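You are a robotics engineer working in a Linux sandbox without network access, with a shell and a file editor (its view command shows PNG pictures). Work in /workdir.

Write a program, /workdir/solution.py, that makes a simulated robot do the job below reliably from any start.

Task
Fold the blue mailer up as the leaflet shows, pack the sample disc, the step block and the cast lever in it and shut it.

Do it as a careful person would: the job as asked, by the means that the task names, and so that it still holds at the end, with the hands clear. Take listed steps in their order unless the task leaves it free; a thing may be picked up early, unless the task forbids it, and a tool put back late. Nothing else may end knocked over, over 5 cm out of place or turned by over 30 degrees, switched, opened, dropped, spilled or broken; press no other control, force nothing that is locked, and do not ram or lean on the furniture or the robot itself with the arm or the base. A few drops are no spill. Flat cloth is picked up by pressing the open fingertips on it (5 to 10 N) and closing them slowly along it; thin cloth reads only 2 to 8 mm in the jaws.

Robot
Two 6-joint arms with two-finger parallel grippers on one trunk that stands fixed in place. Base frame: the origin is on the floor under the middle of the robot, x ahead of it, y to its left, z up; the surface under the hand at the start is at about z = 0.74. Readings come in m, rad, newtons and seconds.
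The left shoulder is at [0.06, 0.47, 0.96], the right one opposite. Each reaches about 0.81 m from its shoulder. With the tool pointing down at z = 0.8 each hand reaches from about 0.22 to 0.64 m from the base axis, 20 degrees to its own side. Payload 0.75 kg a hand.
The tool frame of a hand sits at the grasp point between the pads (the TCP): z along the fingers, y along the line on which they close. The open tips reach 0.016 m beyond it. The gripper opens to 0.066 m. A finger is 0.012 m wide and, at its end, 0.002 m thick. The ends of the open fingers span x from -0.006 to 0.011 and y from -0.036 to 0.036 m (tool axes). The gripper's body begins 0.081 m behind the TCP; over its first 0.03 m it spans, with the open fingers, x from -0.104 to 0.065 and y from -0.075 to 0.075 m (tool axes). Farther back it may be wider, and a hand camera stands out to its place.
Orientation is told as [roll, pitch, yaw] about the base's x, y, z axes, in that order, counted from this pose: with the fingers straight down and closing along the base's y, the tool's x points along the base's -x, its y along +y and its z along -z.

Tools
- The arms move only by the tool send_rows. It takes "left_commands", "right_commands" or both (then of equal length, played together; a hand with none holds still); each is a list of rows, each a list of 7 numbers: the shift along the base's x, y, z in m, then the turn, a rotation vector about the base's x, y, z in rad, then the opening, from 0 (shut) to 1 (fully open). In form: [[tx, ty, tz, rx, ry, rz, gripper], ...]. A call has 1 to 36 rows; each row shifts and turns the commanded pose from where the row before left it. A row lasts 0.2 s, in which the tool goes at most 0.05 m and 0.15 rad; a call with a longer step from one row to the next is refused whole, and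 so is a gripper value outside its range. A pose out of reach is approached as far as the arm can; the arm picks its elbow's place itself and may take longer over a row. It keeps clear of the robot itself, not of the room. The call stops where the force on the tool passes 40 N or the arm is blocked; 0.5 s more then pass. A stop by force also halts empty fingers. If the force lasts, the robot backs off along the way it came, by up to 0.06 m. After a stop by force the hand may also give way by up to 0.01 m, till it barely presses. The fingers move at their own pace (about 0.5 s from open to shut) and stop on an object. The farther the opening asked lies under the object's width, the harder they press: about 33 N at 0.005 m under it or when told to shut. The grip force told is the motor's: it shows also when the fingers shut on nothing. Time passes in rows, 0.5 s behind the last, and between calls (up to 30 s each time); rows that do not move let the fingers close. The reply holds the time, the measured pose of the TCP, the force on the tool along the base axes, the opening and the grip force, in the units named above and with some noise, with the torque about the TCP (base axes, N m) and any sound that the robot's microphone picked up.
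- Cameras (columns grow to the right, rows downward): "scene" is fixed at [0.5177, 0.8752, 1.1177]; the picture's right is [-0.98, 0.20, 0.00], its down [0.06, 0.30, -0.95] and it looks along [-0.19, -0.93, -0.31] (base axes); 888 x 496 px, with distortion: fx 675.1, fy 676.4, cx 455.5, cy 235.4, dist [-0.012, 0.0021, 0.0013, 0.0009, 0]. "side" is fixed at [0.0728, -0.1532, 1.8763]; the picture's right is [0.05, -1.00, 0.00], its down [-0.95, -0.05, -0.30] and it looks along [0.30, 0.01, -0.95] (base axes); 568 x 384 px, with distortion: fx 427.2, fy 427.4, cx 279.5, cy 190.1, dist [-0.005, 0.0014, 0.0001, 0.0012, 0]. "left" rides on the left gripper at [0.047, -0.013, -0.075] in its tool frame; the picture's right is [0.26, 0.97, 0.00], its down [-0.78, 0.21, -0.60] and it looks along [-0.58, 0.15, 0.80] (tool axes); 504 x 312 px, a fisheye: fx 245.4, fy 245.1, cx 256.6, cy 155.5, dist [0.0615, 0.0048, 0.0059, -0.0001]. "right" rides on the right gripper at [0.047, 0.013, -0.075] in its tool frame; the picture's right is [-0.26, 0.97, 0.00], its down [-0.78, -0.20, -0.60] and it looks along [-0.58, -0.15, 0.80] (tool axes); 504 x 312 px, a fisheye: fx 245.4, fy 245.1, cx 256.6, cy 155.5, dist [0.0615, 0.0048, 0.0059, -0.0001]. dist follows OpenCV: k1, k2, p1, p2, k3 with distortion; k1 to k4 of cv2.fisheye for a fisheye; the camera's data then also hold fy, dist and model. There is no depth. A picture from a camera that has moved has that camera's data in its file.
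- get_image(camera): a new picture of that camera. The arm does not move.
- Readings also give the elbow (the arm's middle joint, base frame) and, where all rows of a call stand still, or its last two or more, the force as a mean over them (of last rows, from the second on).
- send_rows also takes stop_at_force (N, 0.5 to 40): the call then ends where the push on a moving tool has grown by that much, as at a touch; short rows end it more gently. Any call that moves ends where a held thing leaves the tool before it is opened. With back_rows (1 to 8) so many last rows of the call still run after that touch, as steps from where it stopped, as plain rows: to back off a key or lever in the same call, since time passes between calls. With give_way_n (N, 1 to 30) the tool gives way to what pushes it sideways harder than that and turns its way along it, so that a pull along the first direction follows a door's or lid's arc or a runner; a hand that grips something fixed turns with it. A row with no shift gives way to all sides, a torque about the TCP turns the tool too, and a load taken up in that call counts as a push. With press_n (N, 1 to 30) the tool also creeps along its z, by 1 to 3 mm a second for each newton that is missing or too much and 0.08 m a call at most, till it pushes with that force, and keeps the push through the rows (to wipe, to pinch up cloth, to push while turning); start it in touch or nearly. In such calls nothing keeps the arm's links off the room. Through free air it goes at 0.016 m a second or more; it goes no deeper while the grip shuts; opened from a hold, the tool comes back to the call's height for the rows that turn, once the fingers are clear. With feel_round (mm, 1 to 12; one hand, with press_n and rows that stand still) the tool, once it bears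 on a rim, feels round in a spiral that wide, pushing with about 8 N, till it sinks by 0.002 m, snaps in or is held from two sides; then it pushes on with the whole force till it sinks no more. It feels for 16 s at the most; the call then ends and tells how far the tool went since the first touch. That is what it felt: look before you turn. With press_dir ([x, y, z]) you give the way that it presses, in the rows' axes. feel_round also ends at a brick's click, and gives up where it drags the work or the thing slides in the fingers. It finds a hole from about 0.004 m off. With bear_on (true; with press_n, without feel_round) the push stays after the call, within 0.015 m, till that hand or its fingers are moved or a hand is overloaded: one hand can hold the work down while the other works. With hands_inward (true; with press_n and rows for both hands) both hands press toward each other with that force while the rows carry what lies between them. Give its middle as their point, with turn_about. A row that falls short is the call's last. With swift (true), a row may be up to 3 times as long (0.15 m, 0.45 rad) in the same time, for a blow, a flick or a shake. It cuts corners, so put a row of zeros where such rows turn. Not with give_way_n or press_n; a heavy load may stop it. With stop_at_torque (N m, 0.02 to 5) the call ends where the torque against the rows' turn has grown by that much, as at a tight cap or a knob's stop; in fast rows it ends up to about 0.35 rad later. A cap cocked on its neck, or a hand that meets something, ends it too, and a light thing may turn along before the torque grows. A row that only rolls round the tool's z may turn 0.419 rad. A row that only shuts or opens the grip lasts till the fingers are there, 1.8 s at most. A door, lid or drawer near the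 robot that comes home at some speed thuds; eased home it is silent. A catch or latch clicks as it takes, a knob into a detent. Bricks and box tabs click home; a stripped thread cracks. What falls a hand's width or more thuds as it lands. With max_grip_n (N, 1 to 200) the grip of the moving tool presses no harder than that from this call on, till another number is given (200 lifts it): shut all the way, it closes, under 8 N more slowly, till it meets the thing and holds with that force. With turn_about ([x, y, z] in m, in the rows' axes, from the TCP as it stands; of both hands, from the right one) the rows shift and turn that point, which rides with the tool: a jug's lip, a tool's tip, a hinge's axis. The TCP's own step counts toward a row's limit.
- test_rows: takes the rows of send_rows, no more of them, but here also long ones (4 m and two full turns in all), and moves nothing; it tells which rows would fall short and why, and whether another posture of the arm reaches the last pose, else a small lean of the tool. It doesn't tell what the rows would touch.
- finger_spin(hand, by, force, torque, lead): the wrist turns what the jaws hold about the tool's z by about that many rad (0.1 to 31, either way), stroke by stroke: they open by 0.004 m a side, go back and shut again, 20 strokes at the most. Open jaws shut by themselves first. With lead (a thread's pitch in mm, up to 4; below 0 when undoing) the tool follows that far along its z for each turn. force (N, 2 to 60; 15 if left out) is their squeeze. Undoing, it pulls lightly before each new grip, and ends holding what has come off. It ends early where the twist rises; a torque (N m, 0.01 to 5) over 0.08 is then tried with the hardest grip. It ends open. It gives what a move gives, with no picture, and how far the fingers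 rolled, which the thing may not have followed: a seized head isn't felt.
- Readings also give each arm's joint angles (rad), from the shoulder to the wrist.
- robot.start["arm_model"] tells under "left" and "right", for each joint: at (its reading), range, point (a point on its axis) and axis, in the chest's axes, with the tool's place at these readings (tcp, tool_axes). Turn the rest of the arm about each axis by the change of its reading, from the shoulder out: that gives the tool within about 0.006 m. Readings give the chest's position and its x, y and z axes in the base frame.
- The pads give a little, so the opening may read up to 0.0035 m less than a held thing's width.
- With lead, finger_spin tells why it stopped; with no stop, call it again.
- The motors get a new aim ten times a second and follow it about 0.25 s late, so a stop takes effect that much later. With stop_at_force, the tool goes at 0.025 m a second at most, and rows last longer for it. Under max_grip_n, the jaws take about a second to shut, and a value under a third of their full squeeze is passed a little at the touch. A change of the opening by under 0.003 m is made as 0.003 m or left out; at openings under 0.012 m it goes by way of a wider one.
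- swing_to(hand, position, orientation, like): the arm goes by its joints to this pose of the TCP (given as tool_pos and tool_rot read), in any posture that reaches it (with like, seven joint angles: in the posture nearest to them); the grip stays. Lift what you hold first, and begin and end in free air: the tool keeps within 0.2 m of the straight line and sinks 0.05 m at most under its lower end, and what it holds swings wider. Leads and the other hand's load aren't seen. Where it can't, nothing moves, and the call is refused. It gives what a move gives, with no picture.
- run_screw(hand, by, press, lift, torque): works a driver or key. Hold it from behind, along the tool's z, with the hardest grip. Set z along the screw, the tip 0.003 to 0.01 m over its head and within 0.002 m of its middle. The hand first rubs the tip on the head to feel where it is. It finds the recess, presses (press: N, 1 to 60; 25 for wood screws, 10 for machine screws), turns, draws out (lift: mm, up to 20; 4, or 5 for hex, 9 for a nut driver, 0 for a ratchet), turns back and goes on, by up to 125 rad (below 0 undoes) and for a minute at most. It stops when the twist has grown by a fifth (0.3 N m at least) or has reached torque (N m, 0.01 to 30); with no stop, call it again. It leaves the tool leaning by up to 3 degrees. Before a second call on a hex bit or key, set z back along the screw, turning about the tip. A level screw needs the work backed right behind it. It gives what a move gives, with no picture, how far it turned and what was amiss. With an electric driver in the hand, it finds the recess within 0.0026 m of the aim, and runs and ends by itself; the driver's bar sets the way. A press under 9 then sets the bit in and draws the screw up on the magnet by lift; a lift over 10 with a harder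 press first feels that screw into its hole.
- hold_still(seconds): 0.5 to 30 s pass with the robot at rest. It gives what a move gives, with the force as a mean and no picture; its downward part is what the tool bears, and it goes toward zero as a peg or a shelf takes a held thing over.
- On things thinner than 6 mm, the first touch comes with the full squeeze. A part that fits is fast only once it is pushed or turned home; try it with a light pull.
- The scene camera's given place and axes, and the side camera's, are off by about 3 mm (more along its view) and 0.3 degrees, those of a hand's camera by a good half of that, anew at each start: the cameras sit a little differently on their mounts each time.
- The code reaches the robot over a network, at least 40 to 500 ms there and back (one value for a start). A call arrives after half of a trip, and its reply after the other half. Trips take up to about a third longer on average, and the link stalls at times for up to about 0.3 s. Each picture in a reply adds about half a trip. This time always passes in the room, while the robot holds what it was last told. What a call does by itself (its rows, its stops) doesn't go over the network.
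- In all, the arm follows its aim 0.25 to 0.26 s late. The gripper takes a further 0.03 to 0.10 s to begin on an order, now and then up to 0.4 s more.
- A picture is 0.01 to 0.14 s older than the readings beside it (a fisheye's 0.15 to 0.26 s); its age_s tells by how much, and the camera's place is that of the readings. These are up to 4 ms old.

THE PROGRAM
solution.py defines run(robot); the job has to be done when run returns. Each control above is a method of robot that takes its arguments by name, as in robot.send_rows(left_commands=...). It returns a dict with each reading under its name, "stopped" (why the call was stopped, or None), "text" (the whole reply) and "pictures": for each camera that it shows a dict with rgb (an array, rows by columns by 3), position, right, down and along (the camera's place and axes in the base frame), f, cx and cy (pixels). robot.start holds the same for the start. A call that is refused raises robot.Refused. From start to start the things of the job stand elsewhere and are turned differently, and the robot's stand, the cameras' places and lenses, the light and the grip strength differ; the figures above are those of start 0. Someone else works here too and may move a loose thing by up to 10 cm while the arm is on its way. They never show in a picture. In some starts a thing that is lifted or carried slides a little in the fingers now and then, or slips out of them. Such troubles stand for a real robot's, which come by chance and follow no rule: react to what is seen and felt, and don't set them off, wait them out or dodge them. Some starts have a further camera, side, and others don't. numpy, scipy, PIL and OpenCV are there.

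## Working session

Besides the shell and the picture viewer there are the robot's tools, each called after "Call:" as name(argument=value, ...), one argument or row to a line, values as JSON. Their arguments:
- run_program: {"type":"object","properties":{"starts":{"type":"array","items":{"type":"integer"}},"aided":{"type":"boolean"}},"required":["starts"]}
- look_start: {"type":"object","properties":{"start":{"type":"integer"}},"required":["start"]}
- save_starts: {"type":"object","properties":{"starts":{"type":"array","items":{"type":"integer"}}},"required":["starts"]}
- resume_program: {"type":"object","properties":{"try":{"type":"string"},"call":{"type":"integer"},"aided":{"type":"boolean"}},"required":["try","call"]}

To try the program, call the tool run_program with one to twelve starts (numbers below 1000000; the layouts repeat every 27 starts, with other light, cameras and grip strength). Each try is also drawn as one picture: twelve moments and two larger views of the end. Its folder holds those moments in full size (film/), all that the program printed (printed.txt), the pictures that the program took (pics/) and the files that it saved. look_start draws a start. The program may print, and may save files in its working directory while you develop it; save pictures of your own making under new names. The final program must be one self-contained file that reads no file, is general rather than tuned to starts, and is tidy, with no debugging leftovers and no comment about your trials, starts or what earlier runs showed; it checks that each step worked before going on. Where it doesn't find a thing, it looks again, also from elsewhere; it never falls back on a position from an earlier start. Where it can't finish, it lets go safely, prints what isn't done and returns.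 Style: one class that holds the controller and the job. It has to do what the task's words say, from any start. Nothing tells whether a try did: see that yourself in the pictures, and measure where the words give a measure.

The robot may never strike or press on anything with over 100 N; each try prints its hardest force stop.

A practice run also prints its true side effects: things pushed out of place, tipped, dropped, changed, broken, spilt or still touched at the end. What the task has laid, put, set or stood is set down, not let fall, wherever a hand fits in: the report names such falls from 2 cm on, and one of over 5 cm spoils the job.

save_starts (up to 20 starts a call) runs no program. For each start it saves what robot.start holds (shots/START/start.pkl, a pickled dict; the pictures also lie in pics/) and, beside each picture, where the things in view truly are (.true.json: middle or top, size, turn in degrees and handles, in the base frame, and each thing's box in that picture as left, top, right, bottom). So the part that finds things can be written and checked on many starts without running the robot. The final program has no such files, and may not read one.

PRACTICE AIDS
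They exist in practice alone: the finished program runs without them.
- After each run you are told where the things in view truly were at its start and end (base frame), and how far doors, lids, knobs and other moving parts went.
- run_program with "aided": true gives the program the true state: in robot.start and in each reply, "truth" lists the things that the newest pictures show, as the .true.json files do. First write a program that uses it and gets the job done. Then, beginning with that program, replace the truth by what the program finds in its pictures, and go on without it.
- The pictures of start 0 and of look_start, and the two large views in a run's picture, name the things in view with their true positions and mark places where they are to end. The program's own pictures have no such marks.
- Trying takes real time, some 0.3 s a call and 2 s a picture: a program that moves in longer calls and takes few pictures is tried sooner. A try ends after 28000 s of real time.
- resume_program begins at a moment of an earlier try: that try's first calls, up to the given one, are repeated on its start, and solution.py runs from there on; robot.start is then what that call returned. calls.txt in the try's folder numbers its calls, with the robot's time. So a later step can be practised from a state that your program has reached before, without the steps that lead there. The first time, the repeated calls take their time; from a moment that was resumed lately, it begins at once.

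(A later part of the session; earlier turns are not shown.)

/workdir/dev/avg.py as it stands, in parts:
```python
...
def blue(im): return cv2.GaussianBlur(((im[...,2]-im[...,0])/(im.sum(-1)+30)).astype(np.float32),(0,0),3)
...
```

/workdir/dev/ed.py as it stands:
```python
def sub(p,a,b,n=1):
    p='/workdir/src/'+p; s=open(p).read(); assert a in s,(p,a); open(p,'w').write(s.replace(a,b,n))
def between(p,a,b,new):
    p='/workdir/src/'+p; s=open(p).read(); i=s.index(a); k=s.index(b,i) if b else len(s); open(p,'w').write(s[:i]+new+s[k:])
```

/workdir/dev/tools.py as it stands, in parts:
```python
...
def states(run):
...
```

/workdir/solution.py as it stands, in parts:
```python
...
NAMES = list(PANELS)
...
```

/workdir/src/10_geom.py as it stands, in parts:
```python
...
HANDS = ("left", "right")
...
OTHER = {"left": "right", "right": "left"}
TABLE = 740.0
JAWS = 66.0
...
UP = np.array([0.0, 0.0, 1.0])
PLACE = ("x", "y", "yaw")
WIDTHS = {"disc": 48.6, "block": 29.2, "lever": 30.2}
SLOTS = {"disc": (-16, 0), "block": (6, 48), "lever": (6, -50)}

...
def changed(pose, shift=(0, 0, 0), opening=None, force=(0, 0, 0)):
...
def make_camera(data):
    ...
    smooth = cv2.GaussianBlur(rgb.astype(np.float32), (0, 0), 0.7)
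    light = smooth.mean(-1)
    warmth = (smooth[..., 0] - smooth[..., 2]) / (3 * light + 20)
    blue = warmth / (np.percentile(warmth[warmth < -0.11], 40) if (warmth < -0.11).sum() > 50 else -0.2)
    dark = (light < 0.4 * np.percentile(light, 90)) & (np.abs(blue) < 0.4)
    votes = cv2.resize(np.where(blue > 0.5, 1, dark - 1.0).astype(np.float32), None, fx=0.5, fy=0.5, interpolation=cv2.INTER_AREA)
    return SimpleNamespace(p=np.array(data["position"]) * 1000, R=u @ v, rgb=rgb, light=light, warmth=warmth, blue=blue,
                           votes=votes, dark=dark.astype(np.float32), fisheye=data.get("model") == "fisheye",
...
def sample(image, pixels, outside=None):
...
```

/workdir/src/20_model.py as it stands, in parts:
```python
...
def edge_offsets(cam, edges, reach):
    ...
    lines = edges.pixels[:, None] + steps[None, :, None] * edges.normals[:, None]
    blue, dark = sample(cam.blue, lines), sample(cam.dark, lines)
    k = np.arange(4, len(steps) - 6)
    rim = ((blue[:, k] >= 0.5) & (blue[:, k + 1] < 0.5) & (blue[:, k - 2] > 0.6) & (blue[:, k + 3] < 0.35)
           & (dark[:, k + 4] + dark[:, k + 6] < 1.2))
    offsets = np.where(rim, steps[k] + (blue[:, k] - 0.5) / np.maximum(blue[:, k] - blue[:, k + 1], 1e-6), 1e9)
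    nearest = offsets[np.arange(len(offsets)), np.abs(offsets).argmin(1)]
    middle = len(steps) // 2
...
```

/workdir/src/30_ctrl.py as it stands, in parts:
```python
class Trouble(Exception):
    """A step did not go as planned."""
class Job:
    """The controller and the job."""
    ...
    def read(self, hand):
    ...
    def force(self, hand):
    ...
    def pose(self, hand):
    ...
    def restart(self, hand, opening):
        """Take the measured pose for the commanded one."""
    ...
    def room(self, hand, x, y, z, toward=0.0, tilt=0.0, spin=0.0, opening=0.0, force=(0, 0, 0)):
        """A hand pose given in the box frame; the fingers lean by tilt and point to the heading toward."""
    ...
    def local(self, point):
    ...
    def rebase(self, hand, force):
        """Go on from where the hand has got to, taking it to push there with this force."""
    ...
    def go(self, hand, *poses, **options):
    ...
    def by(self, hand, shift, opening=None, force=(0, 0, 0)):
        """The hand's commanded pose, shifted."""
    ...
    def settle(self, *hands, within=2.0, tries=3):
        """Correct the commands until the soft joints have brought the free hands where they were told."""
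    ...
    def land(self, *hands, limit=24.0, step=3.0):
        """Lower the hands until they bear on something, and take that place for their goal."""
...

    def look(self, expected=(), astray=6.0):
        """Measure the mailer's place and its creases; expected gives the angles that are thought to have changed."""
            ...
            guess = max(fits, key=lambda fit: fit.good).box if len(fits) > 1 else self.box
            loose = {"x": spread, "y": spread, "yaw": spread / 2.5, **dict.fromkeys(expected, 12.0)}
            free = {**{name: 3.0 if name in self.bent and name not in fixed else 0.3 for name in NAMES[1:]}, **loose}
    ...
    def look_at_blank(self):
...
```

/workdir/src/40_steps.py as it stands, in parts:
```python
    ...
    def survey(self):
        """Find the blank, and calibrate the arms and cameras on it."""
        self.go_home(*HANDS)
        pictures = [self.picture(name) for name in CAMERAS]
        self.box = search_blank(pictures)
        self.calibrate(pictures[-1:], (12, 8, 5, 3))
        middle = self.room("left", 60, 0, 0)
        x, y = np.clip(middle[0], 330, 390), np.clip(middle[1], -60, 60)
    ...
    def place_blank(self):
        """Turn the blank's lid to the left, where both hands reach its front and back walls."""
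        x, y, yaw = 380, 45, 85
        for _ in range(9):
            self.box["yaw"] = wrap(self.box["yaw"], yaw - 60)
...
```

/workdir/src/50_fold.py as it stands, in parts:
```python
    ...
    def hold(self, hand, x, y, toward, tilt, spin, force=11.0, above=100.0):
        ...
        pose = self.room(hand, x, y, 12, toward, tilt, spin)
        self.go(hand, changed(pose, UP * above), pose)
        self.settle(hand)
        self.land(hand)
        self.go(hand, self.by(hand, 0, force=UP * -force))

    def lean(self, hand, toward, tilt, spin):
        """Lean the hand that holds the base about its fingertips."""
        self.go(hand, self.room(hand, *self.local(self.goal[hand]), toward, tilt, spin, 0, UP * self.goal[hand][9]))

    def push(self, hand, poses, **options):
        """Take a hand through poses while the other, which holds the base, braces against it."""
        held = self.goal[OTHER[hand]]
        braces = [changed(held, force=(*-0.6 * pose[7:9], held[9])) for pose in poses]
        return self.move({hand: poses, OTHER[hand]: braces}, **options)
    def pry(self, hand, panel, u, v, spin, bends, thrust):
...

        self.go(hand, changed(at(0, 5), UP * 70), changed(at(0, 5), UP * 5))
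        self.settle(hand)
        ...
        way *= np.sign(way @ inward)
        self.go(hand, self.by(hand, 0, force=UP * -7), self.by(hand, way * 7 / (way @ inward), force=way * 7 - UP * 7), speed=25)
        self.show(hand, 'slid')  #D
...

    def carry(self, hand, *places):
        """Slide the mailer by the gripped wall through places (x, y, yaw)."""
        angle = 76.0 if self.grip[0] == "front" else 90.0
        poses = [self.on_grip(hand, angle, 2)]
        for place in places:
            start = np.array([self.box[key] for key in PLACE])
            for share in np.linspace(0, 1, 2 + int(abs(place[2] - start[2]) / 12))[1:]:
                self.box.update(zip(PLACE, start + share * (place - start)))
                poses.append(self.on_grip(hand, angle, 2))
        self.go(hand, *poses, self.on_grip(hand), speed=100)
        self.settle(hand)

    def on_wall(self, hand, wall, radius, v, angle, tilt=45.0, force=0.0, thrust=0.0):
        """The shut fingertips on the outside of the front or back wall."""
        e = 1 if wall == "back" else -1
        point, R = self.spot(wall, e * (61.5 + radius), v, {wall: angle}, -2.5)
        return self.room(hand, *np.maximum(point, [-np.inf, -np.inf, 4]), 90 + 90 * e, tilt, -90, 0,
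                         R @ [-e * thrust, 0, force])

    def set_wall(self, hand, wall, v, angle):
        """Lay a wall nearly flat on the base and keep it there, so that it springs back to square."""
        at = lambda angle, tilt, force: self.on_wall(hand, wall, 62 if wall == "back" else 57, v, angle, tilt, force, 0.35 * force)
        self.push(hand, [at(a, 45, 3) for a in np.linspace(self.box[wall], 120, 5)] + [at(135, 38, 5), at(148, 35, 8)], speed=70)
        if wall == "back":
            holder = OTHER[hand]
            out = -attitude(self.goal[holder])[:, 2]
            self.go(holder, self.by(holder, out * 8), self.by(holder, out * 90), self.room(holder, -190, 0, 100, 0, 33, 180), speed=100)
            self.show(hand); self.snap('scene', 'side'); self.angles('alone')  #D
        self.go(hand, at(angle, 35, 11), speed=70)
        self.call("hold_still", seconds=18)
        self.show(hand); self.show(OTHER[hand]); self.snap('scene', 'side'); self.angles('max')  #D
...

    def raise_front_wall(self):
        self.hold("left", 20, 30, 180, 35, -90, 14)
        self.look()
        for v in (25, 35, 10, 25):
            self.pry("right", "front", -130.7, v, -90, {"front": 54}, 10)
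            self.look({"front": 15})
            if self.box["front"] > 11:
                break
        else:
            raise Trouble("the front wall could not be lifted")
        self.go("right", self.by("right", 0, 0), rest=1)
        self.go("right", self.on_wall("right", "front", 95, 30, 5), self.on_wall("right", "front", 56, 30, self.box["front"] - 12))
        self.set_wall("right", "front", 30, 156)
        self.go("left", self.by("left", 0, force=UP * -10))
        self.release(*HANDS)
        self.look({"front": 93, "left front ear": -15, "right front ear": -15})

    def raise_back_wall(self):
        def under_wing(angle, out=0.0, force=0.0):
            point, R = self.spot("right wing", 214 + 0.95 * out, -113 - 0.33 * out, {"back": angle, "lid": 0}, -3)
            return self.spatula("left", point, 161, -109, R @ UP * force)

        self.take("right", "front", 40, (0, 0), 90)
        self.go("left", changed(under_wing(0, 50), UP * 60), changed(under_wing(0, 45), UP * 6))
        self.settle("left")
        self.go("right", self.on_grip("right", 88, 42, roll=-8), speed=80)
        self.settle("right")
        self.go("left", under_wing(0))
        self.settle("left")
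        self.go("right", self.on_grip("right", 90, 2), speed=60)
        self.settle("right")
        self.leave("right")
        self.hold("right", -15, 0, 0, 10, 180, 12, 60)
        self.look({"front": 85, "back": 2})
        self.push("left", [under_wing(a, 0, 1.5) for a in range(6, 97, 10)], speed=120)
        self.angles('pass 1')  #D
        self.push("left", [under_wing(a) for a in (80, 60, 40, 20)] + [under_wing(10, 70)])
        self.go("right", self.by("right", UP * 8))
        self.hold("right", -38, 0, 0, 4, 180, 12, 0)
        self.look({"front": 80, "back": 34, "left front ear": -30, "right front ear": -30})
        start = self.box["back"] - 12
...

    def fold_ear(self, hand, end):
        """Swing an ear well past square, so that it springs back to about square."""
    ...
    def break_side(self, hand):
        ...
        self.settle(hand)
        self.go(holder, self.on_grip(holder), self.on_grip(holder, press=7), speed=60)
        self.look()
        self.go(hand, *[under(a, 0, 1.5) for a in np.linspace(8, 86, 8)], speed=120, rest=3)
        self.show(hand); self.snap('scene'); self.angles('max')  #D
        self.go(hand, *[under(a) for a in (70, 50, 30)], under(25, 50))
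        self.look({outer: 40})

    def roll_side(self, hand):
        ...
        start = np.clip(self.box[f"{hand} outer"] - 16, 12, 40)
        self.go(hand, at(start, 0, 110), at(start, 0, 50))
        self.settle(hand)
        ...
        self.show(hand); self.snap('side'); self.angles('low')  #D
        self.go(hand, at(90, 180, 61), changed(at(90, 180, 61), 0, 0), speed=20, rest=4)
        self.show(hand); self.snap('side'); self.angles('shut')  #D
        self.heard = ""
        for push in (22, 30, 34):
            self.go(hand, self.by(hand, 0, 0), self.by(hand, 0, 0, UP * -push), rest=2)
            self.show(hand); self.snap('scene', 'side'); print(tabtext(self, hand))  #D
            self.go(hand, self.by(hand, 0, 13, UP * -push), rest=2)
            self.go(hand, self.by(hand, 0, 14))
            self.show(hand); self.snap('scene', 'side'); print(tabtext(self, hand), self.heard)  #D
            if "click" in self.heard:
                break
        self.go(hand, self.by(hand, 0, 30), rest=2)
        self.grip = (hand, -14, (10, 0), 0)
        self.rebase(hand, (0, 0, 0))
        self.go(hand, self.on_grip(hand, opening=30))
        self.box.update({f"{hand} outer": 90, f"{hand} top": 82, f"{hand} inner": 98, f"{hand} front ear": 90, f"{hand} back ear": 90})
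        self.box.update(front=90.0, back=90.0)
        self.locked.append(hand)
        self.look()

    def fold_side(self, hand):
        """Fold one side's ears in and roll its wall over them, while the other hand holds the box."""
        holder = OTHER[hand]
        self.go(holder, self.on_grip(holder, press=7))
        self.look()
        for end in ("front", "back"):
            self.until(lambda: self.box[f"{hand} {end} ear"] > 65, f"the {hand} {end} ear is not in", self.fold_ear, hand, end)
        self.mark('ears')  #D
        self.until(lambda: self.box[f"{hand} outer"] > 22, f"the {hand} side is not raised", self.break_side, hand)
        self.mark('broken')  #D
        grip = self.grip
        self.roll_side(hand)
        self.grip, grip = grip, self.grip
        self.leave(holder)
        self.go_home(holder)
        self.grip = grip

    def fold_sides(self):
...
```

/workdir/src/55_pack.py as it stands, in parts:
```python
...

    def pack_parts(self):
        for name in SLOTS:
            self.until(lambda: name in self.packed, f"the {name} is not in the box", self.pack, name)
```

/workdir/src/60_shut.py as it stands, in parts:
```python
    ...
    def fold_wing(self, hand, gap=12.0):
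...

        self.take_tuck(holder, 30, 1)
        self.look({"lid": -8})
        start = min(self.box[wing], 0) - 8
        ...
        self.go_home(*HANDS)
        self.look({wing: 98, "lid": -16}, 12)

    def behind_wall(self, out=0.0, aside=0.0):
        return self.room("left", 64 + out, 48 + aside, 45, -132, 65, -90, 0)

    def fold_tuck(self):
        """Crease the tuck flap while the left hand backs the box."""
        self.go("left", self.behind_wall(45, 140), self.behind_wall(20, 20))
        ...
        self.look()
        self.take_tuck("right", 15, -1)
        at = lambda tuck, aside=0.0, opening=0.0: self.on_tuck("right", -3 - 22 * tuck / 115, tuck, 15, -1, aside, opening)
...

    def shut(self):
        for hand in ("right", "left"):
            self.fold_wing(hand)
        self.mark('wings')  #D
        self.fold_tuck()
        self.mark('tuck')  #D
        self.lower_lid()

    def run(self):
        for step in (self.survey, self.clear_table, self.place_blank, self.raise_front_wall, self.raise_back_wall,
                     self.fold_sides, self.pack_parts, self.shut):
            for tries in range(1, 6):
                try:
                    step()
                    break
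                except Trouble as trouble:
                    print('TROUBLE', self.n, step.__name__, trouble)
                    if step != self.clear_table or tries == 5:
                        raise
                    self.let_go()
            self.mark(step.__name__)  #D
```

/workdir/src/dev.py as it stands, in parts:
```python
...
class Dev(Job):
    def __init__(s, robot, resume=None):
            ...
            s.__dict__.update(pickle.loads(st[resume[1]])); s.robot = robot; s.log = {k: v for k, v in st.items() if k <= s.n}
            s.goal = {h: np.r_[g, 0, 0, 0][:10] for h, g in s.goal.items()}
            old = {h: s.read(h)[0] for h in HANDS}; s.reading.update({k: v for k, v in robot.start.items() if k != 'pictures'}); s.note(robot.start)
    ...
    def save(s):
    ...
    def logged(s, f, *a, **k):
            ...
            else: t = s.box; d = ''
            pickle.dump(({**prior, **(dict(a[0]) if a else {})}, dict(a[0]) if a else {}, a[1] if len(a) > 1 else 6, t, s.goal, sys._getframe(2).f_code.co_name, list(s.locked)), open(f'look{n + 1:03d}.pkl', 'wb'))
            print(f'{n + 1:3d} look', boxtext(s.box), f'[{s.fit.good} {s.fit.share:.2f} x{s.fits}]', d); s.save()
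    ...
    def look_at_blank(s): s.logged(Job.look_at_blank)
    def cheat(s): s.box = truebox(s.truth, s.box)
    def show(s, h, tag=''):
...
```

```bash
cd /workdir; cat > /tmp/e.py <<'EOF'
exec(open('/workdir/dev/ed.py').read())
sub('20_model.py','''    blue, dark = sample(cam.blue, lines), sample(cam.dark, lines)
''','''    blue, tint, dark = (sample(image, lines) for image in (cam.blue, cam.tint, cam.dark))
''')
sub('20_model.py','''    offsets = np.where(rim, steps[k] + (blue[:, k] - 0.5) / np.maximum(blue[:, k] - blue[:, k + 1], 1e-6), 1e9)
''','''    contrast = np.maximum(tint[:, k - 2] - tint[:, k + 3], 1e-3)
    width = sum(np.clip((tint[:, k + i] - tint[:, k + 3]) / contrast, 0, 1) for i in (-1, 0, 1, 2))
    offsets = np.where(rim, steps[k] - 1.5 + width, 1e9)
''')
sub('10_geom.py','''    light = smooth.mean(-1)
    warmth = (smooth[..., 0] - smooth[..., 2]) / (3 * light + 20)
''','''    light, tint = smooth.mean(-1), smooth[..., 2] - smooth[..., 0]
    warmth = -tint / (3 * light + 20)
''')
sub('10_geom.py','''R=u @ v, rgb=rgb, light=light, warmth=warmth, blue=blue,''','''R=u @ v, rgb=rgb, light=light, tint=tint, warmth=warmth, blue=blue,''')
EOF
python3 /tmp/e.py
cat > /tmp/a.py <<'EOF'
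exec(open('/workdir/dev/ev.py').read())
for run,a,b in (('079_start20',153,171),('078_start0',0,999),('079_start17',226,232)):
    S=states(run)
    ks=[n for n in S if a<=n<=b][-19:]
    if run=='078_start0': ks=ks[-6:]
    for n in ks:
        j=S[n]; print(run,n,*[f"{h[0]} {j.local(j.pose(h))} g{j.local(j.goal[h])} F{-j.force(h)} gf{j.goal[h][7:]}" for h in HANDS])
EOF
python3 /tmp/a.py | sed -E 's/ +/ /g; s/\[ /[/g'; tail -5 runs/078_start0/log.txt; tail -3 runs/079_start20/calls.txt | cut -c1-600
```

```text
079_start20 153 l [23.2 32.9 11.7] g[20. 30. 12.] F[-0.2 -0.5 -1.2] gf[0. 0. 0.] r [-382.7 -13.4 211.6] g[-379.9 -15.1 210. ] F[-1.8 -0.6 -0.9] gf[0. 0. 0.]
079_start20 154 l [21.6 33.8 8.7] g[20. 30. 12.] F[3. -0.6 -0.7] gf[0. 0. 0.] r [-382.7 -13.4 211.5] g[-379.9 -15.1 210. ] F[-2.1 -0.2 0.6] gf[0. 0. 0.]
079_start20 155 l [20.1 30. 11. ] g[20. 30. 12.] F[1.4 -0.6 0.9] gf[0. 0. 0.] r [-382.8 -13.4 211.5] g[-379.9 -15.1 210. ] F[-2.2 1. 0.9] gf[0. 0. 0.]
079_start20 156 l [20.4 29. 8.6] g[20. 30. 9.] F[1.7 -1.4 -1.5] gf[0. 0. 0.] r [-382.9 -13.3 211.5] g[-379.9 -15.1 210. ] F[-1.4 0.3 -0.9] gf[0. 0. 0.]
079_start20 157 l [20.5 29.9 5.4] g[20. 30. 6.] F[1.8 -1.3 -1. ] gf[0. 0. 0.] r [-382.9 -13.3 211.5] g[-379.9 -15.1 210. ] F[-2.6 -0.9 0.4] gf[0. 0. 0.]
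079_start20 158 l [19.9 29.9 3. ] g[20. 30. 3.] F[0.5 -0.7 -0.3] gf[0. 0. 0.] r [-382.9 -13.3 211.5] g[-379.9 -15.1 210. ] F[-0.8 -0.2 -0. ] gf[0. 0. 0.]
079_start20 159 l [19.7 29.8 2. ] g[20. 30. 0.] F[1.8 -1.9 -5.8] gf[0. 0. 0.] r [-382.9 -13.2 211.5] g[-379.9 -15.1 210. ] F[-2.2 -1.4 0.1] gf[0. 0. 0.]
079_start20 160 l [19.1 29.4 1.5] g[19.7 29.8 2. ] F[2.9 -2.6 -17.5] gf[0. 0. -14.] r [-383. -13.2 211.5] g[-379.9 -15.1 210. ] F[-0.9 0.1 0.6] gf[0. 0. 0.]
079_start20 161 l [19.1 29.4 1.5] g[19.7 29.8 2. ] F[2.9 -2.6 -17.5] gf[0. 0. -14.] r [-383. -13.2 211.5] g[-379.9 -15.1 210. ] F[-0.9 0.1 0.6] gf[0. 0. 0.]
079_start20 162 l [19.1 29.4 1.5] g[19.7 29.8 2. ] F[2.9 -2.6 -17.5] gf[0. 0. -14.] r [-383. -13.2 211.5] g[-379.9 -15.1 210. ] F[-0.9 0.1 0.6] gf[0. 0. 0.]
079_start20 163 l [19.5 29.6 1.5] g[20. 30. 2.] F[2.9 -2.6 -17.5] gf[0. 0. -14.] r [-382.6 -13.1 211.5] g[-379.5 -14.9 210. ] F[-0.9 0.1 0.6] gf[0. 0. 0.]
079_start20 164 l [19.4 29.4 1.7] g[20. 30. 2.] F[4.1 -4.3 -18.2] gf[0. 0. -14.] r [-112.5 27.1 25.8] g[-107.8 25. 25.9] F[0.5 0.8 -2. ] gf[0. 0. 0.]
079_start20 165 l [19.4 29.4 1.7] g[20. 30. 2.] F[3.5 -4.6 -18.5] gf[0. 0. -14.] r [-108. 25.2 26.1] g[-107.8 25. 25.9] F[-0.4 -0.1 -0.2] gf[0. 0. 0.]
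079_start20 166 l [19.4 29.4 1.7] g[20. 30. 2.] F[4.2 -5.8 -16.7] gf[0. 0. -14.] r [-109.9 25.2 21.5] g[-107.8 25. 22.9] F[1.7 1.2 -0.2] gf[0. 0. 0.]
079_start20 167 l [19.5 29.3 1.7] g[20. 30. 2.] F[3.1 -4. -17.9] gf[0. 0. -14.] r [-110.1 25.2 20.1] g[-107.8 25. 19.9] F[2.9 4.6 -6.3] gf[0. 0. 0.]
079_start20 168 l [19.6 29.2 1.6] g[20. 30. 2.] F[2.9 -3.4 -17.3] gf[0. 0. -14.] r [-109.3 24.3 20.5] g[-107.8 25. 16.9] F[8.2 12.3 -16.1] gf[0. 0. 0.]
079_start20 169 l [19.6 29.3 1.6] g[20. 30. 2.] F[3.4 -5.3 -20.1] gf[0. 0. -14.] r [-103. 35.9 20.8] g[-102.3 39.1 20.5] F[-3.2 11.1 -6.9] gf[-5.8 3.9 -7. ]
079_start20 170 l [17.4 27.2 5.8] g[20. 30. 2.] F[-0.4 -0.2 -1.1] gf[-0.9 -5.6 -14. ] r [-99.5 33.7 23.5] g[-71.5 35.9 71.9] F[-1.6 -1.1 1. ] gf[1.5 9.3 -5.5]
078_start0 242 l [22.2 24. 1.5] g[20.6 29.4 1.8] F[-0.4 -6.4 -14.2] gf[-1. -5.6 -14. ] r [-51.3 45.5 78.5] g[-67.4 38.4 71.3] F[1.2 2.8 -0.6] gf[1.6 9.3 -5.5]
078_start0 243 l [22.1 24. 1.5] g[20.6 29.4 1.8] F[0.1 -2.5 -16.4] gf[0. 0. -14.] r [-118.4 36.4 56.6] g[-129. 38.4 48.1] F[-1. -0.3 -0.4] gf[0. 0. 0.]
078_start0 244 l [22.1 24. 1.5] g[20.6 29.4 1.8] F[0.1 -2.5 -16.4] gf[0. 0. -14.] r [-118.4 36.4 56.6] g[-129. 38.4 48.1] F[-1. -0.3 -0.4] gf[0. 0. 0.]
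078_start0 245 l [22.1 24. 1.5] g[20.6 29.4 1.8] F[0.1 -2.5 -16.4] gf[0. 0. -14.] r [-118.4 36.4 56.6] g[-129. 38.4 48.1] F[-1. -0.3 -0.4] gf[0. 0. 0.]
078_start0 246 l [13.7 28.9 1.5] g[12.1 34.3 1.8] F[0.1 -2.5 -16.4] gf[0. 0. -14.] r [-127. 38.9 56.6] g[-137.7 40.7 48.1] F[-1. -0.3 -0.4] gf[0. 0. 0.]
078_start0 247 l [15.7 25.5 4.3] g[12.1 34.3 1.8] F[0.5 -0. -0.5] gf[0. 0. -14.] r [-120.7 19.5 5.6] g[-117.5 30. 4. ] F[-0.6 -0.3 -0. ] gf[0. 0. 0.]
079_start17 226 l [63.8 -5.1 73.4] g[61.8 -0. 63.4] F[-0.8 -2.3 -1.9] gf[-0.2 -2. -0.1] r [-34.8 -3.4 4.6] g[-36.4 -2.7 4.5] F[3.9 6.2 -13. ] gf[0.1 1.2 -12. ]
079_start17 227 l [63.8 -5.1 73.4] g[61.8 -0. 63.4] F[-0.8 -2.3 -1.9] gf[-0.2 -2. -0.1] r [-34.8 -3.4 4.6] g[-36.4 -2.7 4.5] F[3.9 6.2 -13. ] gf[0.1 1.2 -12. ]
079_start17 228 l [66.9 -0.1 73.4] g[64.8 5. 63.4] F[-0.8 -2.3 -1.9] gf[-0.2 -2. -0.1] r [-31.8 -1.2 4.6] g[-33.3 -0.6 4.5] F[3.9 6.2 -13. ] gf[0.1 1.2 -12. ]
079_start17 229 l [66.1 1.2 71.3] g[64.8 5. 63.4] F[-1.2 -0.6 -0.7] gf[-0.2 -2. -0.1] r [-32.8 -0.9 7.5] g[-33.3 -0.6 4.5] F[0.4 0.5 -10.5] gf[0. 0. -12.]
079_start17 230 l [17.7 1. 36.6] g[10.2 0. 36.4] F[4.4 -6.7 -10.2] gf[-0.2 -1.9 -8.3] r [-32.9 -1.1 7.6] g[-33.3 -0.6 4.5] F[-1.7 -0.7 -7.2] gf[0.1 1.1 -12. ]
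079_start17 231 l [15.6 4.7 30.2] g[10.2 0. 36.4] F[0.8 -1.1 -1.2] gf[-0.2 -1.9 -8.3] r [-180.8 -3.5 111.3] g[-190. -0. 100.] F[-3.1 -1.3 1. ] gf[0. 0. 0.]
079_start17 232 l [15.6 4.7 30.2] g[10.2 0. 36.4] F[0.8 -1.1 -1.2] gf[-0.2 -1.9 -8.3] r [-180.8 -3.5 111.3] g[-190. -0. 100.] F[-3.1 -1.3 1. ] gf[0. 0. 0.]
242  l at [22.2 24.   1.5] err [ 1.6 -5.5 -0.2] F [ -6.4  -0.7 -14.2] w 0.0
244 look (384,53,79.2) front=16 [257 0.96 x1] d(3.9,-0.1,0.2) 
   # 247 ['stopped in row 4 (left hand): the force on the tool passed its limit at 40 N (the readings are from after the stop); the commanded pose is now the measured one']
TROUBLE 247 raise_front_wall stopped in row 4 (left hand): the force on the tool passed its limit at 40 N (the readings are from after the stop); the commanded pose is now the measured one
GAVE UP stopped in row 4 (left hand): the force on the tool passed its limit at 40 N (the readings are from after the stop); the commanded pose is now the measured one
168 276.8 s send_rows
169 278.6 s send_rows
170 280.3 s send_rows
```

```bash
cd /workdir; grep -H "stopped in row" runs/0[4-7]*/log.txt | grep -v "left the tool" | grep -v -e TROUBLE -e "GAVE UP" | cut -c1-130 | sed 's/runs.//; s/.log.txt: *//'| tail -40; ls runs/079_start20; cat runs/079_start20/printed.txt | head
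```

```text
073_start0# 427 ['stopped in row 1 (left hand): the force on the tool passed its limit at 40 N (the readings are 
078_start0# 247 ['stopped in row 4 (left hand): the force on the tool passed its limit at 40 N (the readings are 
079_start0# 352 ['stopped in row 1 (left hand): the force on the tool passed its limit at 40 N (the readings are 
079_start17# 252 ['stopped in row 15 (right hand): the arm was blocked; the commanded pose is now the measured on
079_start20# 170 ['stopped in row 5 (left hand): the force on the tool passed its limit at 40 N (the readings are
079_start5# 322 ['stopped in row 2 (right hand): the force on the tool passed its limit at 40 N (the readings are
calls.txt
film
film.png
log.txt
look137.pkl
look150.pkl
look161.pkl
p004_left.pkl
p004_left.png
p005_right.pkl
p005_right.png
p006_scene.pkl
p006_scene.png
p008_left.pkl
p008_left.png
p010_left.pkl
p010_left.png
p012_left.pkl
p012_left.png
p014_left.pkl
p014_left.png
p016_left.pkl
p016_left.png
p018_left.pkl
p018_left.png
p022_right.pkl
p022_right.png
p024_right.pkl
p024_right.png
p026_right.pkl
p026_right.png
p028_right.pkl
p028_right.png
p030_right.pkl
p030_right.png
p032_right.pkl
p032_right.png
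p036_left.pkl
p036_left.png
p037_right.pkl
p037_right.png
p039_left.pkl
p039_left.png
p040_right.pkl
p040_right.png
p041_scene.pkl
p041_scene.png
p043_left.pkl
p043_left.png
p064_left.pkl
p064_left.png
p072_left.pkl
p072_left.png
p074_left.pkl
p074_left.png
p088_left.pkl
p088_left.png
p108_right.pkl
p108_right.png
p137_left.pkl
p137_left.png
p138_right.pkl
p138_right.png
p139_scene.pkl
p139_scene.png
p150_left.pkl
p150_left.png
p151_right.pkl
p151_right.png
p152_scene.pkl
p152_scene.png
p161_left.pkl
p161_left.png
p162_right.pkl
p162_right.png
p163_scene.pkl
p163_scene.png
pics
printed.txt
solution.py
state.pkl
```

```bash
cd /workdir; grep -l click runs/*/log.txt | tr '\n' ' '; echo; for r in 072_start0 073_start0 074_start0 075_start0 076_start0 077_start0; do echo "--- $r"; grep -B1 -e " tab " -e "shut TRUE" runs/$r/log.txt | grep -v "^--" | cut -c1-150 | sed -E 's/ +/ /g; s/\[ /[/g' | head -34; done
```

```text
runs/077_start0/log.txt 
--- 072_start0
--- 073_start0
422 l at [-14.7 94.3 9. ] err [-0.7 -0.6 -0.8] F [2.5 -4.9 -1.8] w 2.3
423 shut TRUE (343,-8,-16.0) front=90 back=83 LT=72 LBE=3 LFE=90 LW=15 RFE=-19 tilt 0
424 l at [-14.1 95.4 7.4] err [-0.1 0.5 -2.4] F [-1.2 -2. -25.3] w 2.3
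0.0 72.3 1.0 tab 189.41 75.02
--- 074_start0
--- 075_start0
--- 076_start0
--- 077_start0
425 l at [-13.8 96.3 10.1] err [0.2 1.4 0.3] F [-1.5 0.7 -1.4] w 8.6
426 shut TRUE (334,13,-16.0) front=89 back=86 LO=90 LT=75 LI=105 LBE=90 LFE=90 RFE=-19 tilt 0
427 l at [-13.7 96.4 9.9] err [0.3 1.4 0.1] F [-5.4 3.1 -19.9] w 8.6
90.3 75.7 104.5 tab 91.86 1.97
431 l at [-19.8 97.5 3.3] err [-5.8 2.6 -6.5] F [-0.4 1.1 2.5] w 12.9
89.8 77.1 102.6 tab 91.21 1.87 
434 l at [-19.7 97.1 3.6] err [-5.7 2.2 -6.2] F [-3.5 3.5 -24.8] w 8.9
90.3 78.0 102.4 tab 92.04 1.70
438 l at [-18.2 97.8 5. ] err [-4.2 2.9 -4.8] F [1.5 0.2 2. ] w 12.9
89.7 78.6 100.7 tab 90.68 1.71 
441 l at [-16.6 97.8 5.3] err [-2.6 2.8 -4.5] F [-4.6 3.4 -27.4] w 8.6
90.3 79.6 100.8 tab 92.00 1.51
445 l at [-19.7 98.2 3.2] err [-5.7 3.2 -6.6] F [-1.1 1. 2.8] w 12.5
89.7 79.4 99.9 tab 90.66 1.61 
519 r at [-14.2 -96.9 7.5] err [-0.2 -1.9 -2.3] F [0.4 -1.6 0.2] w 8.9
520 shut TRUE (342,-17,15.0) front=90 L+ RO=90 RT=71 RI=109 RBE=90 RFE=90 tilt 0
521 r at [-14.3 -97.2 7.2] err [-0.3 -2.2 -2.6] F [-4.7 -2.8 -20. ] w 8.9
90.3 71.3 108.8 tab 91.88 2.48
525 r at [-16.8 -97.9 4.3] err [-2.8 -2.9 -5.4] F [-0.9 -1.7 2.1] w 12.9
89.8 77.2 102.4 tab 91.08 1.86 
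528 r at [-16.5 -98. 4.4] err [-2.5 -3.1 -5.3] F [-2.2 -4.3 -25.9] w 8.9
90.3 77.5 102.8 tab 91.93 1.76
532 r at [-16.4 -99.1 5.2] err [-2.4 -4.1 -4.6] F [0.4 -0.3 1. ] w 13.2
89.8 77.5 102.5 tab 91.56 1.82 
535 r at [-15.3 -99.2 5.1] err [-1.3 -4.3 -4.7] F [-4.7 -4.8 -34.5] w 8.9
90.3 79.7 100.6 tab 91.88 1.50
539 r at [-16.8 -99.5 4.6] err [-2.8 -4.6 -5.2] F [2.2 0.2 2.4] w 12.9
89.7 83.8 95.7 tab 90.83 1.09 grep: runs/072_start0/log.txt: No such file or directory
```

```bash
cd /workdir; ls runs/072_start0 | head -5; grep -n click runs/077_start0/log.txt | cut -c1-200; grep -il "click" runs/*/printed.txt | tr '\n' ' '; for f in $(grep -il "click" runs/*/printed.txt | tail -3); do echo "-- $f"; grep -i -B7 -A2 click $f | cut -c1-170 | sed -E 's/ +/ /g; s/\[ /[/g'| head -36; done
```

```text
calls.txt
film
film.png
look115.pkl
look132.pkl
64:   # 535 ['heard: click, click']
runs/058_start20/printed.txt runs/065_start20/printed.txt -- runs/058_start20/printed.txt
282 160 TRUE (354,3,-9.0) front=88 back=87 lid=-18 LO=89 LT=98 LI=62 LBE=90 LFE=91 RBE=-22 RFE=-17 tilt 0
283 l at [-7.9 88. 12.5] err [0.1 -1.9 -0.3] F [1.3 1.6 -3. ] w 25.8
284 170 TRUE (354,3,-9.0) front=88 back=87 lid=-18 LO=89 LT=93 LI=70 LBE=90 LFE=90 RBE=-22 RFE=-17 tilt 0
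285 l at [-7.8 91.9 14.1] err [0.2 -3. 1.9] F [2.2 0.1 -6. ] w 18.0
286 180 TRUE (354,3,-9.0) front=88 back=86 lid=-18 LO=89 LT=76 LI=95 LBE=90 LFE=90 RBE=-22 RFE=-17 tilt 0
287 l at [-6.6 95.8 12.3] err [1.4 0.9 0.2] F [0.6 -1. -2.7] w 8.4
288 shut TRUE (354,2,-9.0) front=88 back=86 lid=-18 LO=90 LT=79 LI=101 LBE=90 LFE=90 RBE=-22 RFE=-17 tilt 0
 # 289 ['heard: click, click']
289 l at [-6.2 97.2 11. ] err [1.8 2.2 -1.2] F [-0.8 0.7 -1.4] w 13.6
290 13 TRUE (354,2,-9.0) front=88 back=88 lid=-18 LO=90 LT=80 LI=99 LBE=90 LFE=90 RBE=-22 RFE=-17 tilt 0
-- runs/065_start20/printed.txt
90.3 68.7 111.3 tab 91.86 2.77
349 18 r at [-14.3 -95.2 9.7] err [-0.3 -0.3 -0.1] F [-4.6 -6.2 -16.8] w 8.8
90.3 69.1 111.0 tab 91.97 2.73
351 24 r at [-14.4 -95.3 9.5] err [-0.4 -0.3 -0.3] F [-6.1 -5.7 -24.6] w 8.8
90.3 70.8 109.3 tab 91.90 2.54
353 30 r at [-14.5 -95.2 9.1] err [-0.5 -0.2 -0.7] F [-6.1 -6.4 -27.4] w 8.8
90.3 74.8 105.5 tab 92.00 2.08
 # 355 ['heard: click, click']
355 r at [-17.2 -98.3 6.1] err [-3.2 -3.4 -3.7] F [-0.2 -2.1 1.5] w 13.2
89.7 80.7 99.6 tab 91.86 1.45
```

```bash
cd /workdir; grep -l "max_grip_n" runs/*/solution.py | tr '\n' ' '; for r in 059 060 061 062 063 064 065; do f=$(ls runs/${r}_*/printed.txt | head -1); echo "-- $f"; grep -B1 -e " tab " -e click $f | grep -v "^--" | cut -c1-120 | sed -E 's/ +/ /g; s/\[ /[/g'| tail -22; done
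```

```text
-- runs/059_start20/printed.txt
-- runs/060_start20/printed.txt
-- runs/061_start20/printed.txt
-- runs/062_start20/printed.txt
-- runs/063_start20/printed.txt
-- runs/064_start20/printed.txt
-- runs/065_start20/printed.txt
345 6 r at [-14.2 -95.2 9.8] err [-0.2 -0.2 0. ] F [-2.8 -4.1 -4.5] w 8.8
90.3 68.6 111.4 tab 91.87 2.78
347 12 r at [-14.3 -95.2 9.7] err [-0.3 -0.3 -0.1] F [-1.9 -4.3 -10.1] w 8.8
90.3 68.7 111.3 tab 91.86 2.77
349 18 r at [-14.3 -95.2 9.7] err [-0.3 -0.3 -0.1] F [-4.6 -6.2 -16.8] w 8.8
90.3 69.1 111.0 tab 91.97 2.73
351 24 r at [-14.4 -95.3 9.5] err [-0.4 -0.3 -0.3] F [-6.1 -5.7 -24.6] w 8.8
90.3 70.8 109.3 tab 91.90 2.54
353 30 r at [-14.5 -95.2 9.1] err [-0.5 -0.2 -0.7] F [-6.1 -6.4 -27.4] w 8.8
90.3 74.8 105.5 tab 92.00 2.08
 # 355 ['heard: click, click']
355 r at [-17.2 -98.3 6.1] err [-3.2 -3.4 -3.7] F [-0.2 -2.1 1.5] w 13.2
89.7 80.7 99.6 tab 91.86 1.45
357 r at [-15.5 -101. 6.7] err [-1.5 -6.1 -3. ] F [0.6 0. 0.5] w 30.4
89.7 80.5 98.8 tab 90.64 1.48
```

```bash
cd /workdir; cat > /tmp/e.py <<'EOF'
exec(open('/workdir/dev/ed.py').read())
sub('10_geom.py','''SLOTS = {''','''STATIONS = {"walls": (380, 45, 85), "left": (345, 15, -15), "right": (342, -20, 15), "lid": (330, -50, 12)}
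SLOTS = {''')
sub('30_ctrl.py','''def look(self, expected=(), astray=6.0):''','''def look(self, expected=(), astray=6.0, doubt=12.0):''')
sub('30_ctrl.py','''dict.fromkeys(expected, 12.0)}''','''dict.fromkeys(expected, doubt)}''')
sub('40_steps.py','''        """Find the blank, and calibrate the arms and cameras on it."""
''','''        """Find the blank, and calibrate the arms and cameras on it."""
        for errors in (*self.offsets.values(), *self.mounts.values()):
            errors[:] = 0
        for hand in HANDS:
            self.restart(hand, JAWS)
''')
sub('40_steps.py','''        x, y, yaw = 380, 45, 85
''','''        x, y, yaw = STATIONS["walls"]
        self.look_at_blank()
''')
sub('50_fold.py','''        self.go(hand, changed(pose, UP * above), pose)
        self.settle(hand)
        self.land(hand)
        self.go(hand, self.by(hand, 0, force=UP * -force))

    def lean(self, hand, toward, tilt, spin):
        """Lean the hand that holds the base about its fingertips."""
        self.go(hand, self.room(hand, *self.local(self.goal[hand]), toward, tilt, spin, 0, UP * self.goal[hand][9]))
''','''        self.go(hand, changed(pose, UP * above), pose)
        self.settle(hand)
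        self.bear_down(hand, force)

    def bear_down(self, hand, force):
        self.land(hand)
        self.go(hand, self.by(hand, 0, force=UP * -force))

    def lean(self, hand, toward, tilt, spin, force):
        """Lean the hand that holds the base about its fingertips."""
        self.go(hand, self.room(hand, *self.local(self.goal[hand]), toward, tilt, spin, 0, UP * -8))
        self.bear_down(hand, force)
''')
sub('50_fold.py','''changed(at(0, 5), UP * 70), changed(at(0, 5), UP * 5))''','''changed(at(0, 6), UP * 70), changed(at(0, 6), UP * 5))''')
sub('50_fold.py','''way * 7 / (way @ inward)''','''way * 8 / (way @ inward)''')
between('50_fold.py','''    def carry(self''','''    def on_wall(''','''    def carry(self, hand, *places):
        """Slide the mailer by the gripped wall through places (x, y, yaw)."""
        angle = 76.0 if self.grip[0] == "front" else 90.0
        poses = [self.on_grip(hand, angle, 2)]
        for place in places:
            start = np.array([self.box[key] for key in PLACE])
            for share in np.linspace(0, 1, 2 + int(abs(place[2] - start[2]) / 12))[1:]:
                self.box.update(zip(PLACE, start + share * (place - start)))
                poses.append(self.on_grip(hand, angle, 2))
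        self.go(hand, *poses, self.on_grip(hand), speed=100)
        self.settle(hand)

    def off(self, station):
        """How far the mailer's rim is from where it would be at a station."""
        x, y, yaw = np.subtract(STATIONS[station], [self.box[key] for key in PLACE])
        return np.hypot(x, y) + 2 * abs(yaw)

    def bring(self, station, within):
        """Take the mailer to a station by a wall, unless it is near enough."""
        if self.off(station) < within:
            return
        hand = self.locked[-1] if self.locked else "right"
        self.take(hand, *(hand, -14, (10, 0), 0) if self.locked else ("front", 20, (0, 0), 90))
        detour = [(370, 100, self.box["yaw"]), (370, 100, 20)] * (self.box["yaw"] - STATIONS[station][2] > 60)
        self.carry(hand, *detour, STATIONS[station])
        self.leave(hand)
        self.go_home(hand)
        self.look({} if self.locked else {"front": 85}, 10)

''')
between('50_fold.py','''    def raise_front_wall(''','''    def fold_ear(''','''    def raise_front_wall(self):
        if self.box["front"] > 78:
            return
        if self.box["front"] < 11:
            self.place_blank()
        self.hold("left", 20, 30, 180, 35, -90, 14)
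        self.look({"front": self.box["front"]})
        self.until(lambda: self.box["front"] > 11, "the front wall could not be lifted", self.lift_front_wall)
        at = lambda radius, angle: self.on_wall("right", "front", radius, 30, angle)
        self.go("right", changed(at(105, 5), UP * 60), changed(at(100, 5), UP * 3))
        self.settle("right")
        self.go("right", at(90, 0), at(56, self.box["front"] - 12), speed=100)
        self.set_wall("right", "front", 30, 156)
        self.go("left", self.by("left", 0, force=UP * -10))
        self.release(*HANDS)
        self.look({"front": 93, "left front ear": -25, "right front ear": -25})
        if self.box["front"] < 78:
            raise Trouble("the front wall does not stand")

    def lift_front_wall(self):
        self.pry("right", "front", -130.7, 25, -90, {"front": 54}, 10)
        self.release("right")
        self.look({"front": 12})

    def break_back_wall(self):
        """Tip the mailer by its front wall, get under a wing and swing the lid up once, which breaks the back wall's crease."""
        def under_wing(angle, out=0.0, force=0.0):
            point, R = self.spot("right wing", 214 + 0.95 * out, -113 - 0.33 * out, {"back": angle, "lid": 0}, -3)
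            return self.spatula("left", point, 161, -109, R @ UP * force)

        self.take("right", "front", 40, (0, 0), 90)
        self.go("left", changed(under_wing(0, 50), UP * 60), changed(under_wing(0, 45), UP * 6))
        self.settle("left")
        self.go("right", self.on_grip("right", 88, 42, roll=-8), speed=80)
        self.settle("right")
        self.go("left", under_wing(0))
        self.settle("left")
        self.go("right", self.on_grip("right", 90, 2), speed=60)
        self.settle("right")
        self.leave("right")
        self.hold("right", -15, 0, 0, 10, 180, 12, 60)
        self.look({"front": 85, "back": 2})
        self.push("left", [under_wing(a, 0, 1.5) for a in range(6, 97, 10)], speed=120)
        self.angles('pass 1')  #D
        self.push("left", [under_wing(a) for a in (80, 60, 40, 20)] + [under_wing(10, 70)])
        self.release(*HANDS)
        self.look({"front": 85, "back": 32, "left front ear": -30, "right front ear": -30})

    def raise_back_wall(self):
        if self.box["back"] > 85:
            return
        self.bring("walls", 35)
        self.until(lambda: self.box["back"] > 18, "the back wall could not be lifted", self.break_back_wall)
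        self.mark('back broken')  #D
        self.hold("right", -38, 0, 0, 4, 180, 12)
        self.lean("right", 0, 33, 180, 15)
        self.box["front"] = 65.0
        self.look({"left front ear": -25, "right front ear": -25})
        start = self.box["back"] + 0.7 * self.box["lid"] - 12
        at = lambda radius, angle, force=0.0: self.on_wall("left", "back", radius, 0, angle, 48, force)
        self.go("left", at(300, start + 10), at(290, start), at(236, start))
        self.push("left", [at(236, a, 0.5) for a in np.linspace(start, 88, 7)] + [at(140, 90), at(60, 92, 2)], speed=120)
        self.settle("left", within=4, tries=2)
        self.show('left'); self.show('right'); self.snap('scene'); self.angles('upright')  #D
        self.box["back"] = 92.0
        self.set_wall("left", "back", 0, 164)
        self.go("left", self.room("left", 200, 0, 60, 180, 45, -90))
        self.go_home(*HANDS)
        self.box["front"] = 76.0
        self.look({"back": 92, "lid": -12, "left back ear": -35, "right back ear": -35,
                   "left front ear": -17, "right front ear": -17}, 12)
        if self.box["back"] < 85:
            raise Trouble("the back wall does not stand")

''')
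sub('50_fold.py''','''self.go(hand, *[under(a) for a in (70, 50, 30)], under(25, 50))
''','''self.go(hand, *[under(a) for a in (70, 50, 30)], under(25, 50))
        self.release(hand)
''')
sub('50_fold.py','''self.on_grip(holder, press=7), speed=60)
        self.look()
''','''self.on_grip(holder, press=7), speed=60)
''')
sub('50_fold.py','''        self.go(hand, at(start, 0, 110), at(start, 0, 50))''','''        self.go(hand, changed(at(start, 0, 130), UP * 30), at(start, 0, 110), at(start, 0, 50))''')
between('50_fold.py','''        self.go(hand, self.by(hand, 0, 30), rest=2)
        self.grip =''',None,'''        self.go(hand, self.by(hand, 0, 30), rest=2)
        self.rebase(hand, (0, 0, 0))
        self.go(hand, self.by(hand, UP * 90))
        self.box.update({f"{hand} outer": 90, f"{hand} top": 82, f"{hand} inner": 98, f"{hand} front ear": 90, f"{hand} back ear": 90})
        self.box.update(front=90.0, back=90.0)
        self.locked.append(hand)

    def fold_side(self, hand):
        """Fold one side's ears in and roll its wall over them, while the other hand holds the box."""
        holder = OTHER[hand]
        self.bring(hand, 100)
        self.take(holder, *(holder, -14, (10, 0), 0) if self.locked else ("front", -62, (0, 14), 90))
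        self.carry(holder, STATIONS[hand])
        self.go(holder, self.on_grip(holder, press=7))
        self.look()
        for end in ("front", "back"):
            self.until(lambda: self.box[f"{hand} {end} ear"] > 65, f"the {hand} {end} ear is not in", self.fold_ear, hand, end)
        self.mark('ears')  #D
        self.until(lambda: self.box[f"{hand} outer"] > 22, f"the {hand} side is not raised", self.break_side, hand)
        self.mark('broken')  #D
        self.roll_side(hand)
        self.go_home(hand)
        self.leave(holder)
        self.go_home(holder)
        self.look()
''')
sub('55_pack.py','''    def pack_parts(self):
''','''    def pack_parts(self):
        self.bring("lid", 20)
''')
sub('60_shut.py','''        self.take_tuck(holder, 30, 1)
''','''        if self.box[wing] > 80:
            return
        self.bring("lid", 35)
        self.take_tuck(holder, 30, 1)
''')
sub('60_shut.py','''        self.look({wing: 98, "lid": -16}, 12)
''','''        self.look({wing: 98, "lid": -16}, 12)
        if self.box[wing] < 80:
            raise Trouble(f"the {wing} is not folded in")
''')
between('60_shut.py','''        """Crease the tuck flap while''','''        self.take_tuck("right", 15''','''        """Crease the tuck flap by bending it far over in the jaws."""
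''')
between('60_shut.py','''    def shut(self):''',None,'''    def shut(self):
        """Crease the tuck flap and lower the lid with the right hand, while the left one backs the box."""
        self.go("left", self.behind_wall(45, 140), self.behind_wall(20, 20))
        self.settle("left")
        self.go("left", self.behind_wall(), speed=60)
        self.look()
        self.until(lambda: self.box["tuck"] > 45, "the tuck flap is not creased", self.fold_tuck)
        self.mark('tuck')  #D
        self.lower_lid()
        if self.box["lid"] < 85:
            raise Trouble("the lid is not shut")

    # ---------------------------------------------------------------------------- the job

    def stages(self):
        """For each stage: its name, the creases that it may leave at any angle, its method and that method's arguments."""
        ears = {end: [f"{hand} {end} ear" for hand in HANDS] for end in ("front", "back")}
        return [("finding the blank", [], self.survey),
                ("clearing the table", [], self.clear_table),
                ("raising the front wall", ["front", *ears["front"]], self.raise_front_wall),
                ("raising the back wall", ["back", "lid", *ears["back"]], self.raise_back_wall),
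                *[(f"folding the {hand} side", [f"{hand} {part}" for part in ("outer", "top", "inner")], self.fold_side, hand)
                  for hand in HANDS],
                ("packing the parts", [], self.pack_parts),
                *[(f"folding the {hand} wing", [f"{hand} wing", "lid"], self.fold_wing, hand) for hand in ("right", "left")],
                ("shutting the lid", ["lid", "tuck"], self.shut)]

    def attempt(self, name, creases, method, *arguments):
        """Do a stage; after a trouble let go, look at what has become of the mailer and take the stage up again."""
        for tries in range(6):
            try:
                if tries:
                    self.let_go()
                    if self.bent:
                        self.look({crease: self.box[crease] for crease in creases}, 20, 25)
                method(*arguments)
                self.mark(name)  #D
                return True
            except (Trouble, self.robot.Refused) as trouble:
                print(f"{name}: {trouble}")
                if self.trouble(name): return False  #D
        return False

    def run(self):
        stages = self.stages()
        while stages and self.attempt(*stages[0]):
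            stages.pop(0)
        if stages:
            print("Not done: " + ", ".join(stage[0] for stage in stages))
''')
sub('dev.py','''    def cheat(s)''','''    span = (0, 99); patience = 3
    def stages(s): return Job.stages(s)[s.span[0]:s.span[1]]
    def trouble(s, name):
        s.mem[name] = s.mem.get(name, 0) + 1; print('==== TROUBLE', s.n); s.save(); return s.mem[name] >= s.patience
    def cheat(s)''')
sub('dev.py','''list(s.locked)), open''','''list(s.locked), set(s.bent), a[2:]), open''')
sub('dev.py','''            s.goal = {h: np.r_[g''','''            s.__dict__.setdefault('bent', {k for k in NAMES[1:] if abs(s.box[k]) > 8}); s.__dict__.pop('span', None); s.mem = {}
            s.goal = {h: np.r_[g''')
EOF
python3 /tmp/e.py; cat > full.sh <<'EOF2'
#!/bin/bash
# full.sh [first stage] [last stage, exclusive] [resume run] [call]
R=${3:+,('$3',$4)}
/workdir/mk.sh <<EOF
def run(robot):
    j=Dev(robot$R); j.span=(${1:-0},${2:-99})
    try: j.run()
    except Exception:
        import traceback; print(traceback.format_exc())
EOF
EOF2
./full.sh 0 5; tail -6 solution.py; grep -n "class Dry" -A25 dev/tools.py | head -50
```

```text
    return o
def run(robot):
    j=Dev(robot); j.span=(0,5)
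    try: j.run()
    except Exception:
        import traceback; print(traceback.format_exc())
102:class Dry(Dev):
103-    """runs steps without a robot and reports clearances; self.hook(j,hand,pose) may update the box"""
104-    def __init__(s,x,y,yaw,**ang):
105-        s.box=job(x,y,yaw,**ang).box; s.goal={h:s.home(h) for h in HANDS}; s.n=0; s.truth={}; s.hook=None; s.lim=15; s.parts={}
106-    def move(s,paths,**o):
107-        for k in range(max(map(len,paths.values()))):
108-            tg={h:np.array(p[min(k,len(p)-1)],float) for h,p in paths.items()}; st=dict(s.goal)
109-            n=max(1,int(max(np.linalg.norm((tg[h]-st[h])[:3])/15+np.linalg.norm((tg[h]-st[h])[3:6])/10 for h in tg)))
110-            for h in tg:
111-                if np.abs(tg[h]-st[h])[:7].max()<.5: continue
112-                worst={}; J=[]
113-                for i in range(1,n+1):
114-                    P={**st,**{g:st[g]+(tg[g]-st[g])*i/n for g in tg}}
115-                    if s.hook: s.hook(s,h,P[h])
116-                    for kk,g in gaps(s.box,P,h,s.lim).items(): worst[kk]=min(g,worst.get(kk,99))
117-                    q=joints(h,P[h]); J.append([q['reach'],q['upper'],abs(q['r1']),-q['pitch'],abs(q['r2'])])
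118-                J=np.max(J,0); bad=''.join(f' !{a}{abs(v):.0f}' for a,v,l in zip(('R','u','r1:','p','r2:'),J,(598,78,165,-24,168)) if v>l)
119-                print(h[0],np.round(s.local(tg[h])).astype(int),bad,' '.join(f'{a}:{g:.0f}' for a,g in worst.items()))
120-            s.goal.update(tg)
121-        return True
122-    def settle(s,*a,**k): pass
123-    def land(s,*a,**k): return True
124-    def call(s,*a,**k): return {}
125-    def show(s,*a): pass
126-    def snap(s,*a): pass
127-    def angles(s,*a): pass
```

```bash
cd /workdir; cat > /tmp/e.py <<'EOF'
exec(open('/workdir/dev/ed.py').read())
between('50_fold.py','''        self.go(hand, at(90, 180, 61), changed''','''        self.go(hand, self.by(hand, 0, 30), rest=2)''','''        self.heard = ""
        self.go(hand, at(90, 180, 61), changed(at(90, 180, 61), 0, 0), speed=20, rest=4)
        self.show(hand); self.snap('scene'); self.angles('shut'); print(tabtext(self, hand)); self.mark('rolled')  #D
        self.lock_side(hand)

    def lock_side(self, hand):
        """Stroke the rolled wall downward in a light grip, until its tabs click into the base."""
        for squeeze in (16, 11, 22, 16):
            if self.heard.count("click") >= 2:
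                break
            self.rebase(hand, (0, 0, 0))
            self.go(hand, self.by(hand, 0, 14), rest=1)
            self.go(hand, self.by(hand, UP * (TABLE + 26 - self.goal[hand][2])), speed=60)
            self.go(hand, self.by(hand, 0, 0), rest=6, max_grip_n=squeeze)
            self.show(hand, squeeze); print('grip', self.reading[hand + '_grip_force'])  #D
            self.rebase(hand, (0, 0, 0))
            self.go(hand, self.by(hand, 0, force=UP * -20), self.by(hand, UP * -6, force=UP * -24), speed=15, rest=5)
            self.show(hand); self.snap('scene'); print(tabtext(self, hand), self.heard)  #D
        self.go(hand, self.by(hand, 0), max_grip_n=200)
''')
EOF
python3 /tmp/e.py; ./full.sh 0 5
```

```text
(no output)
```

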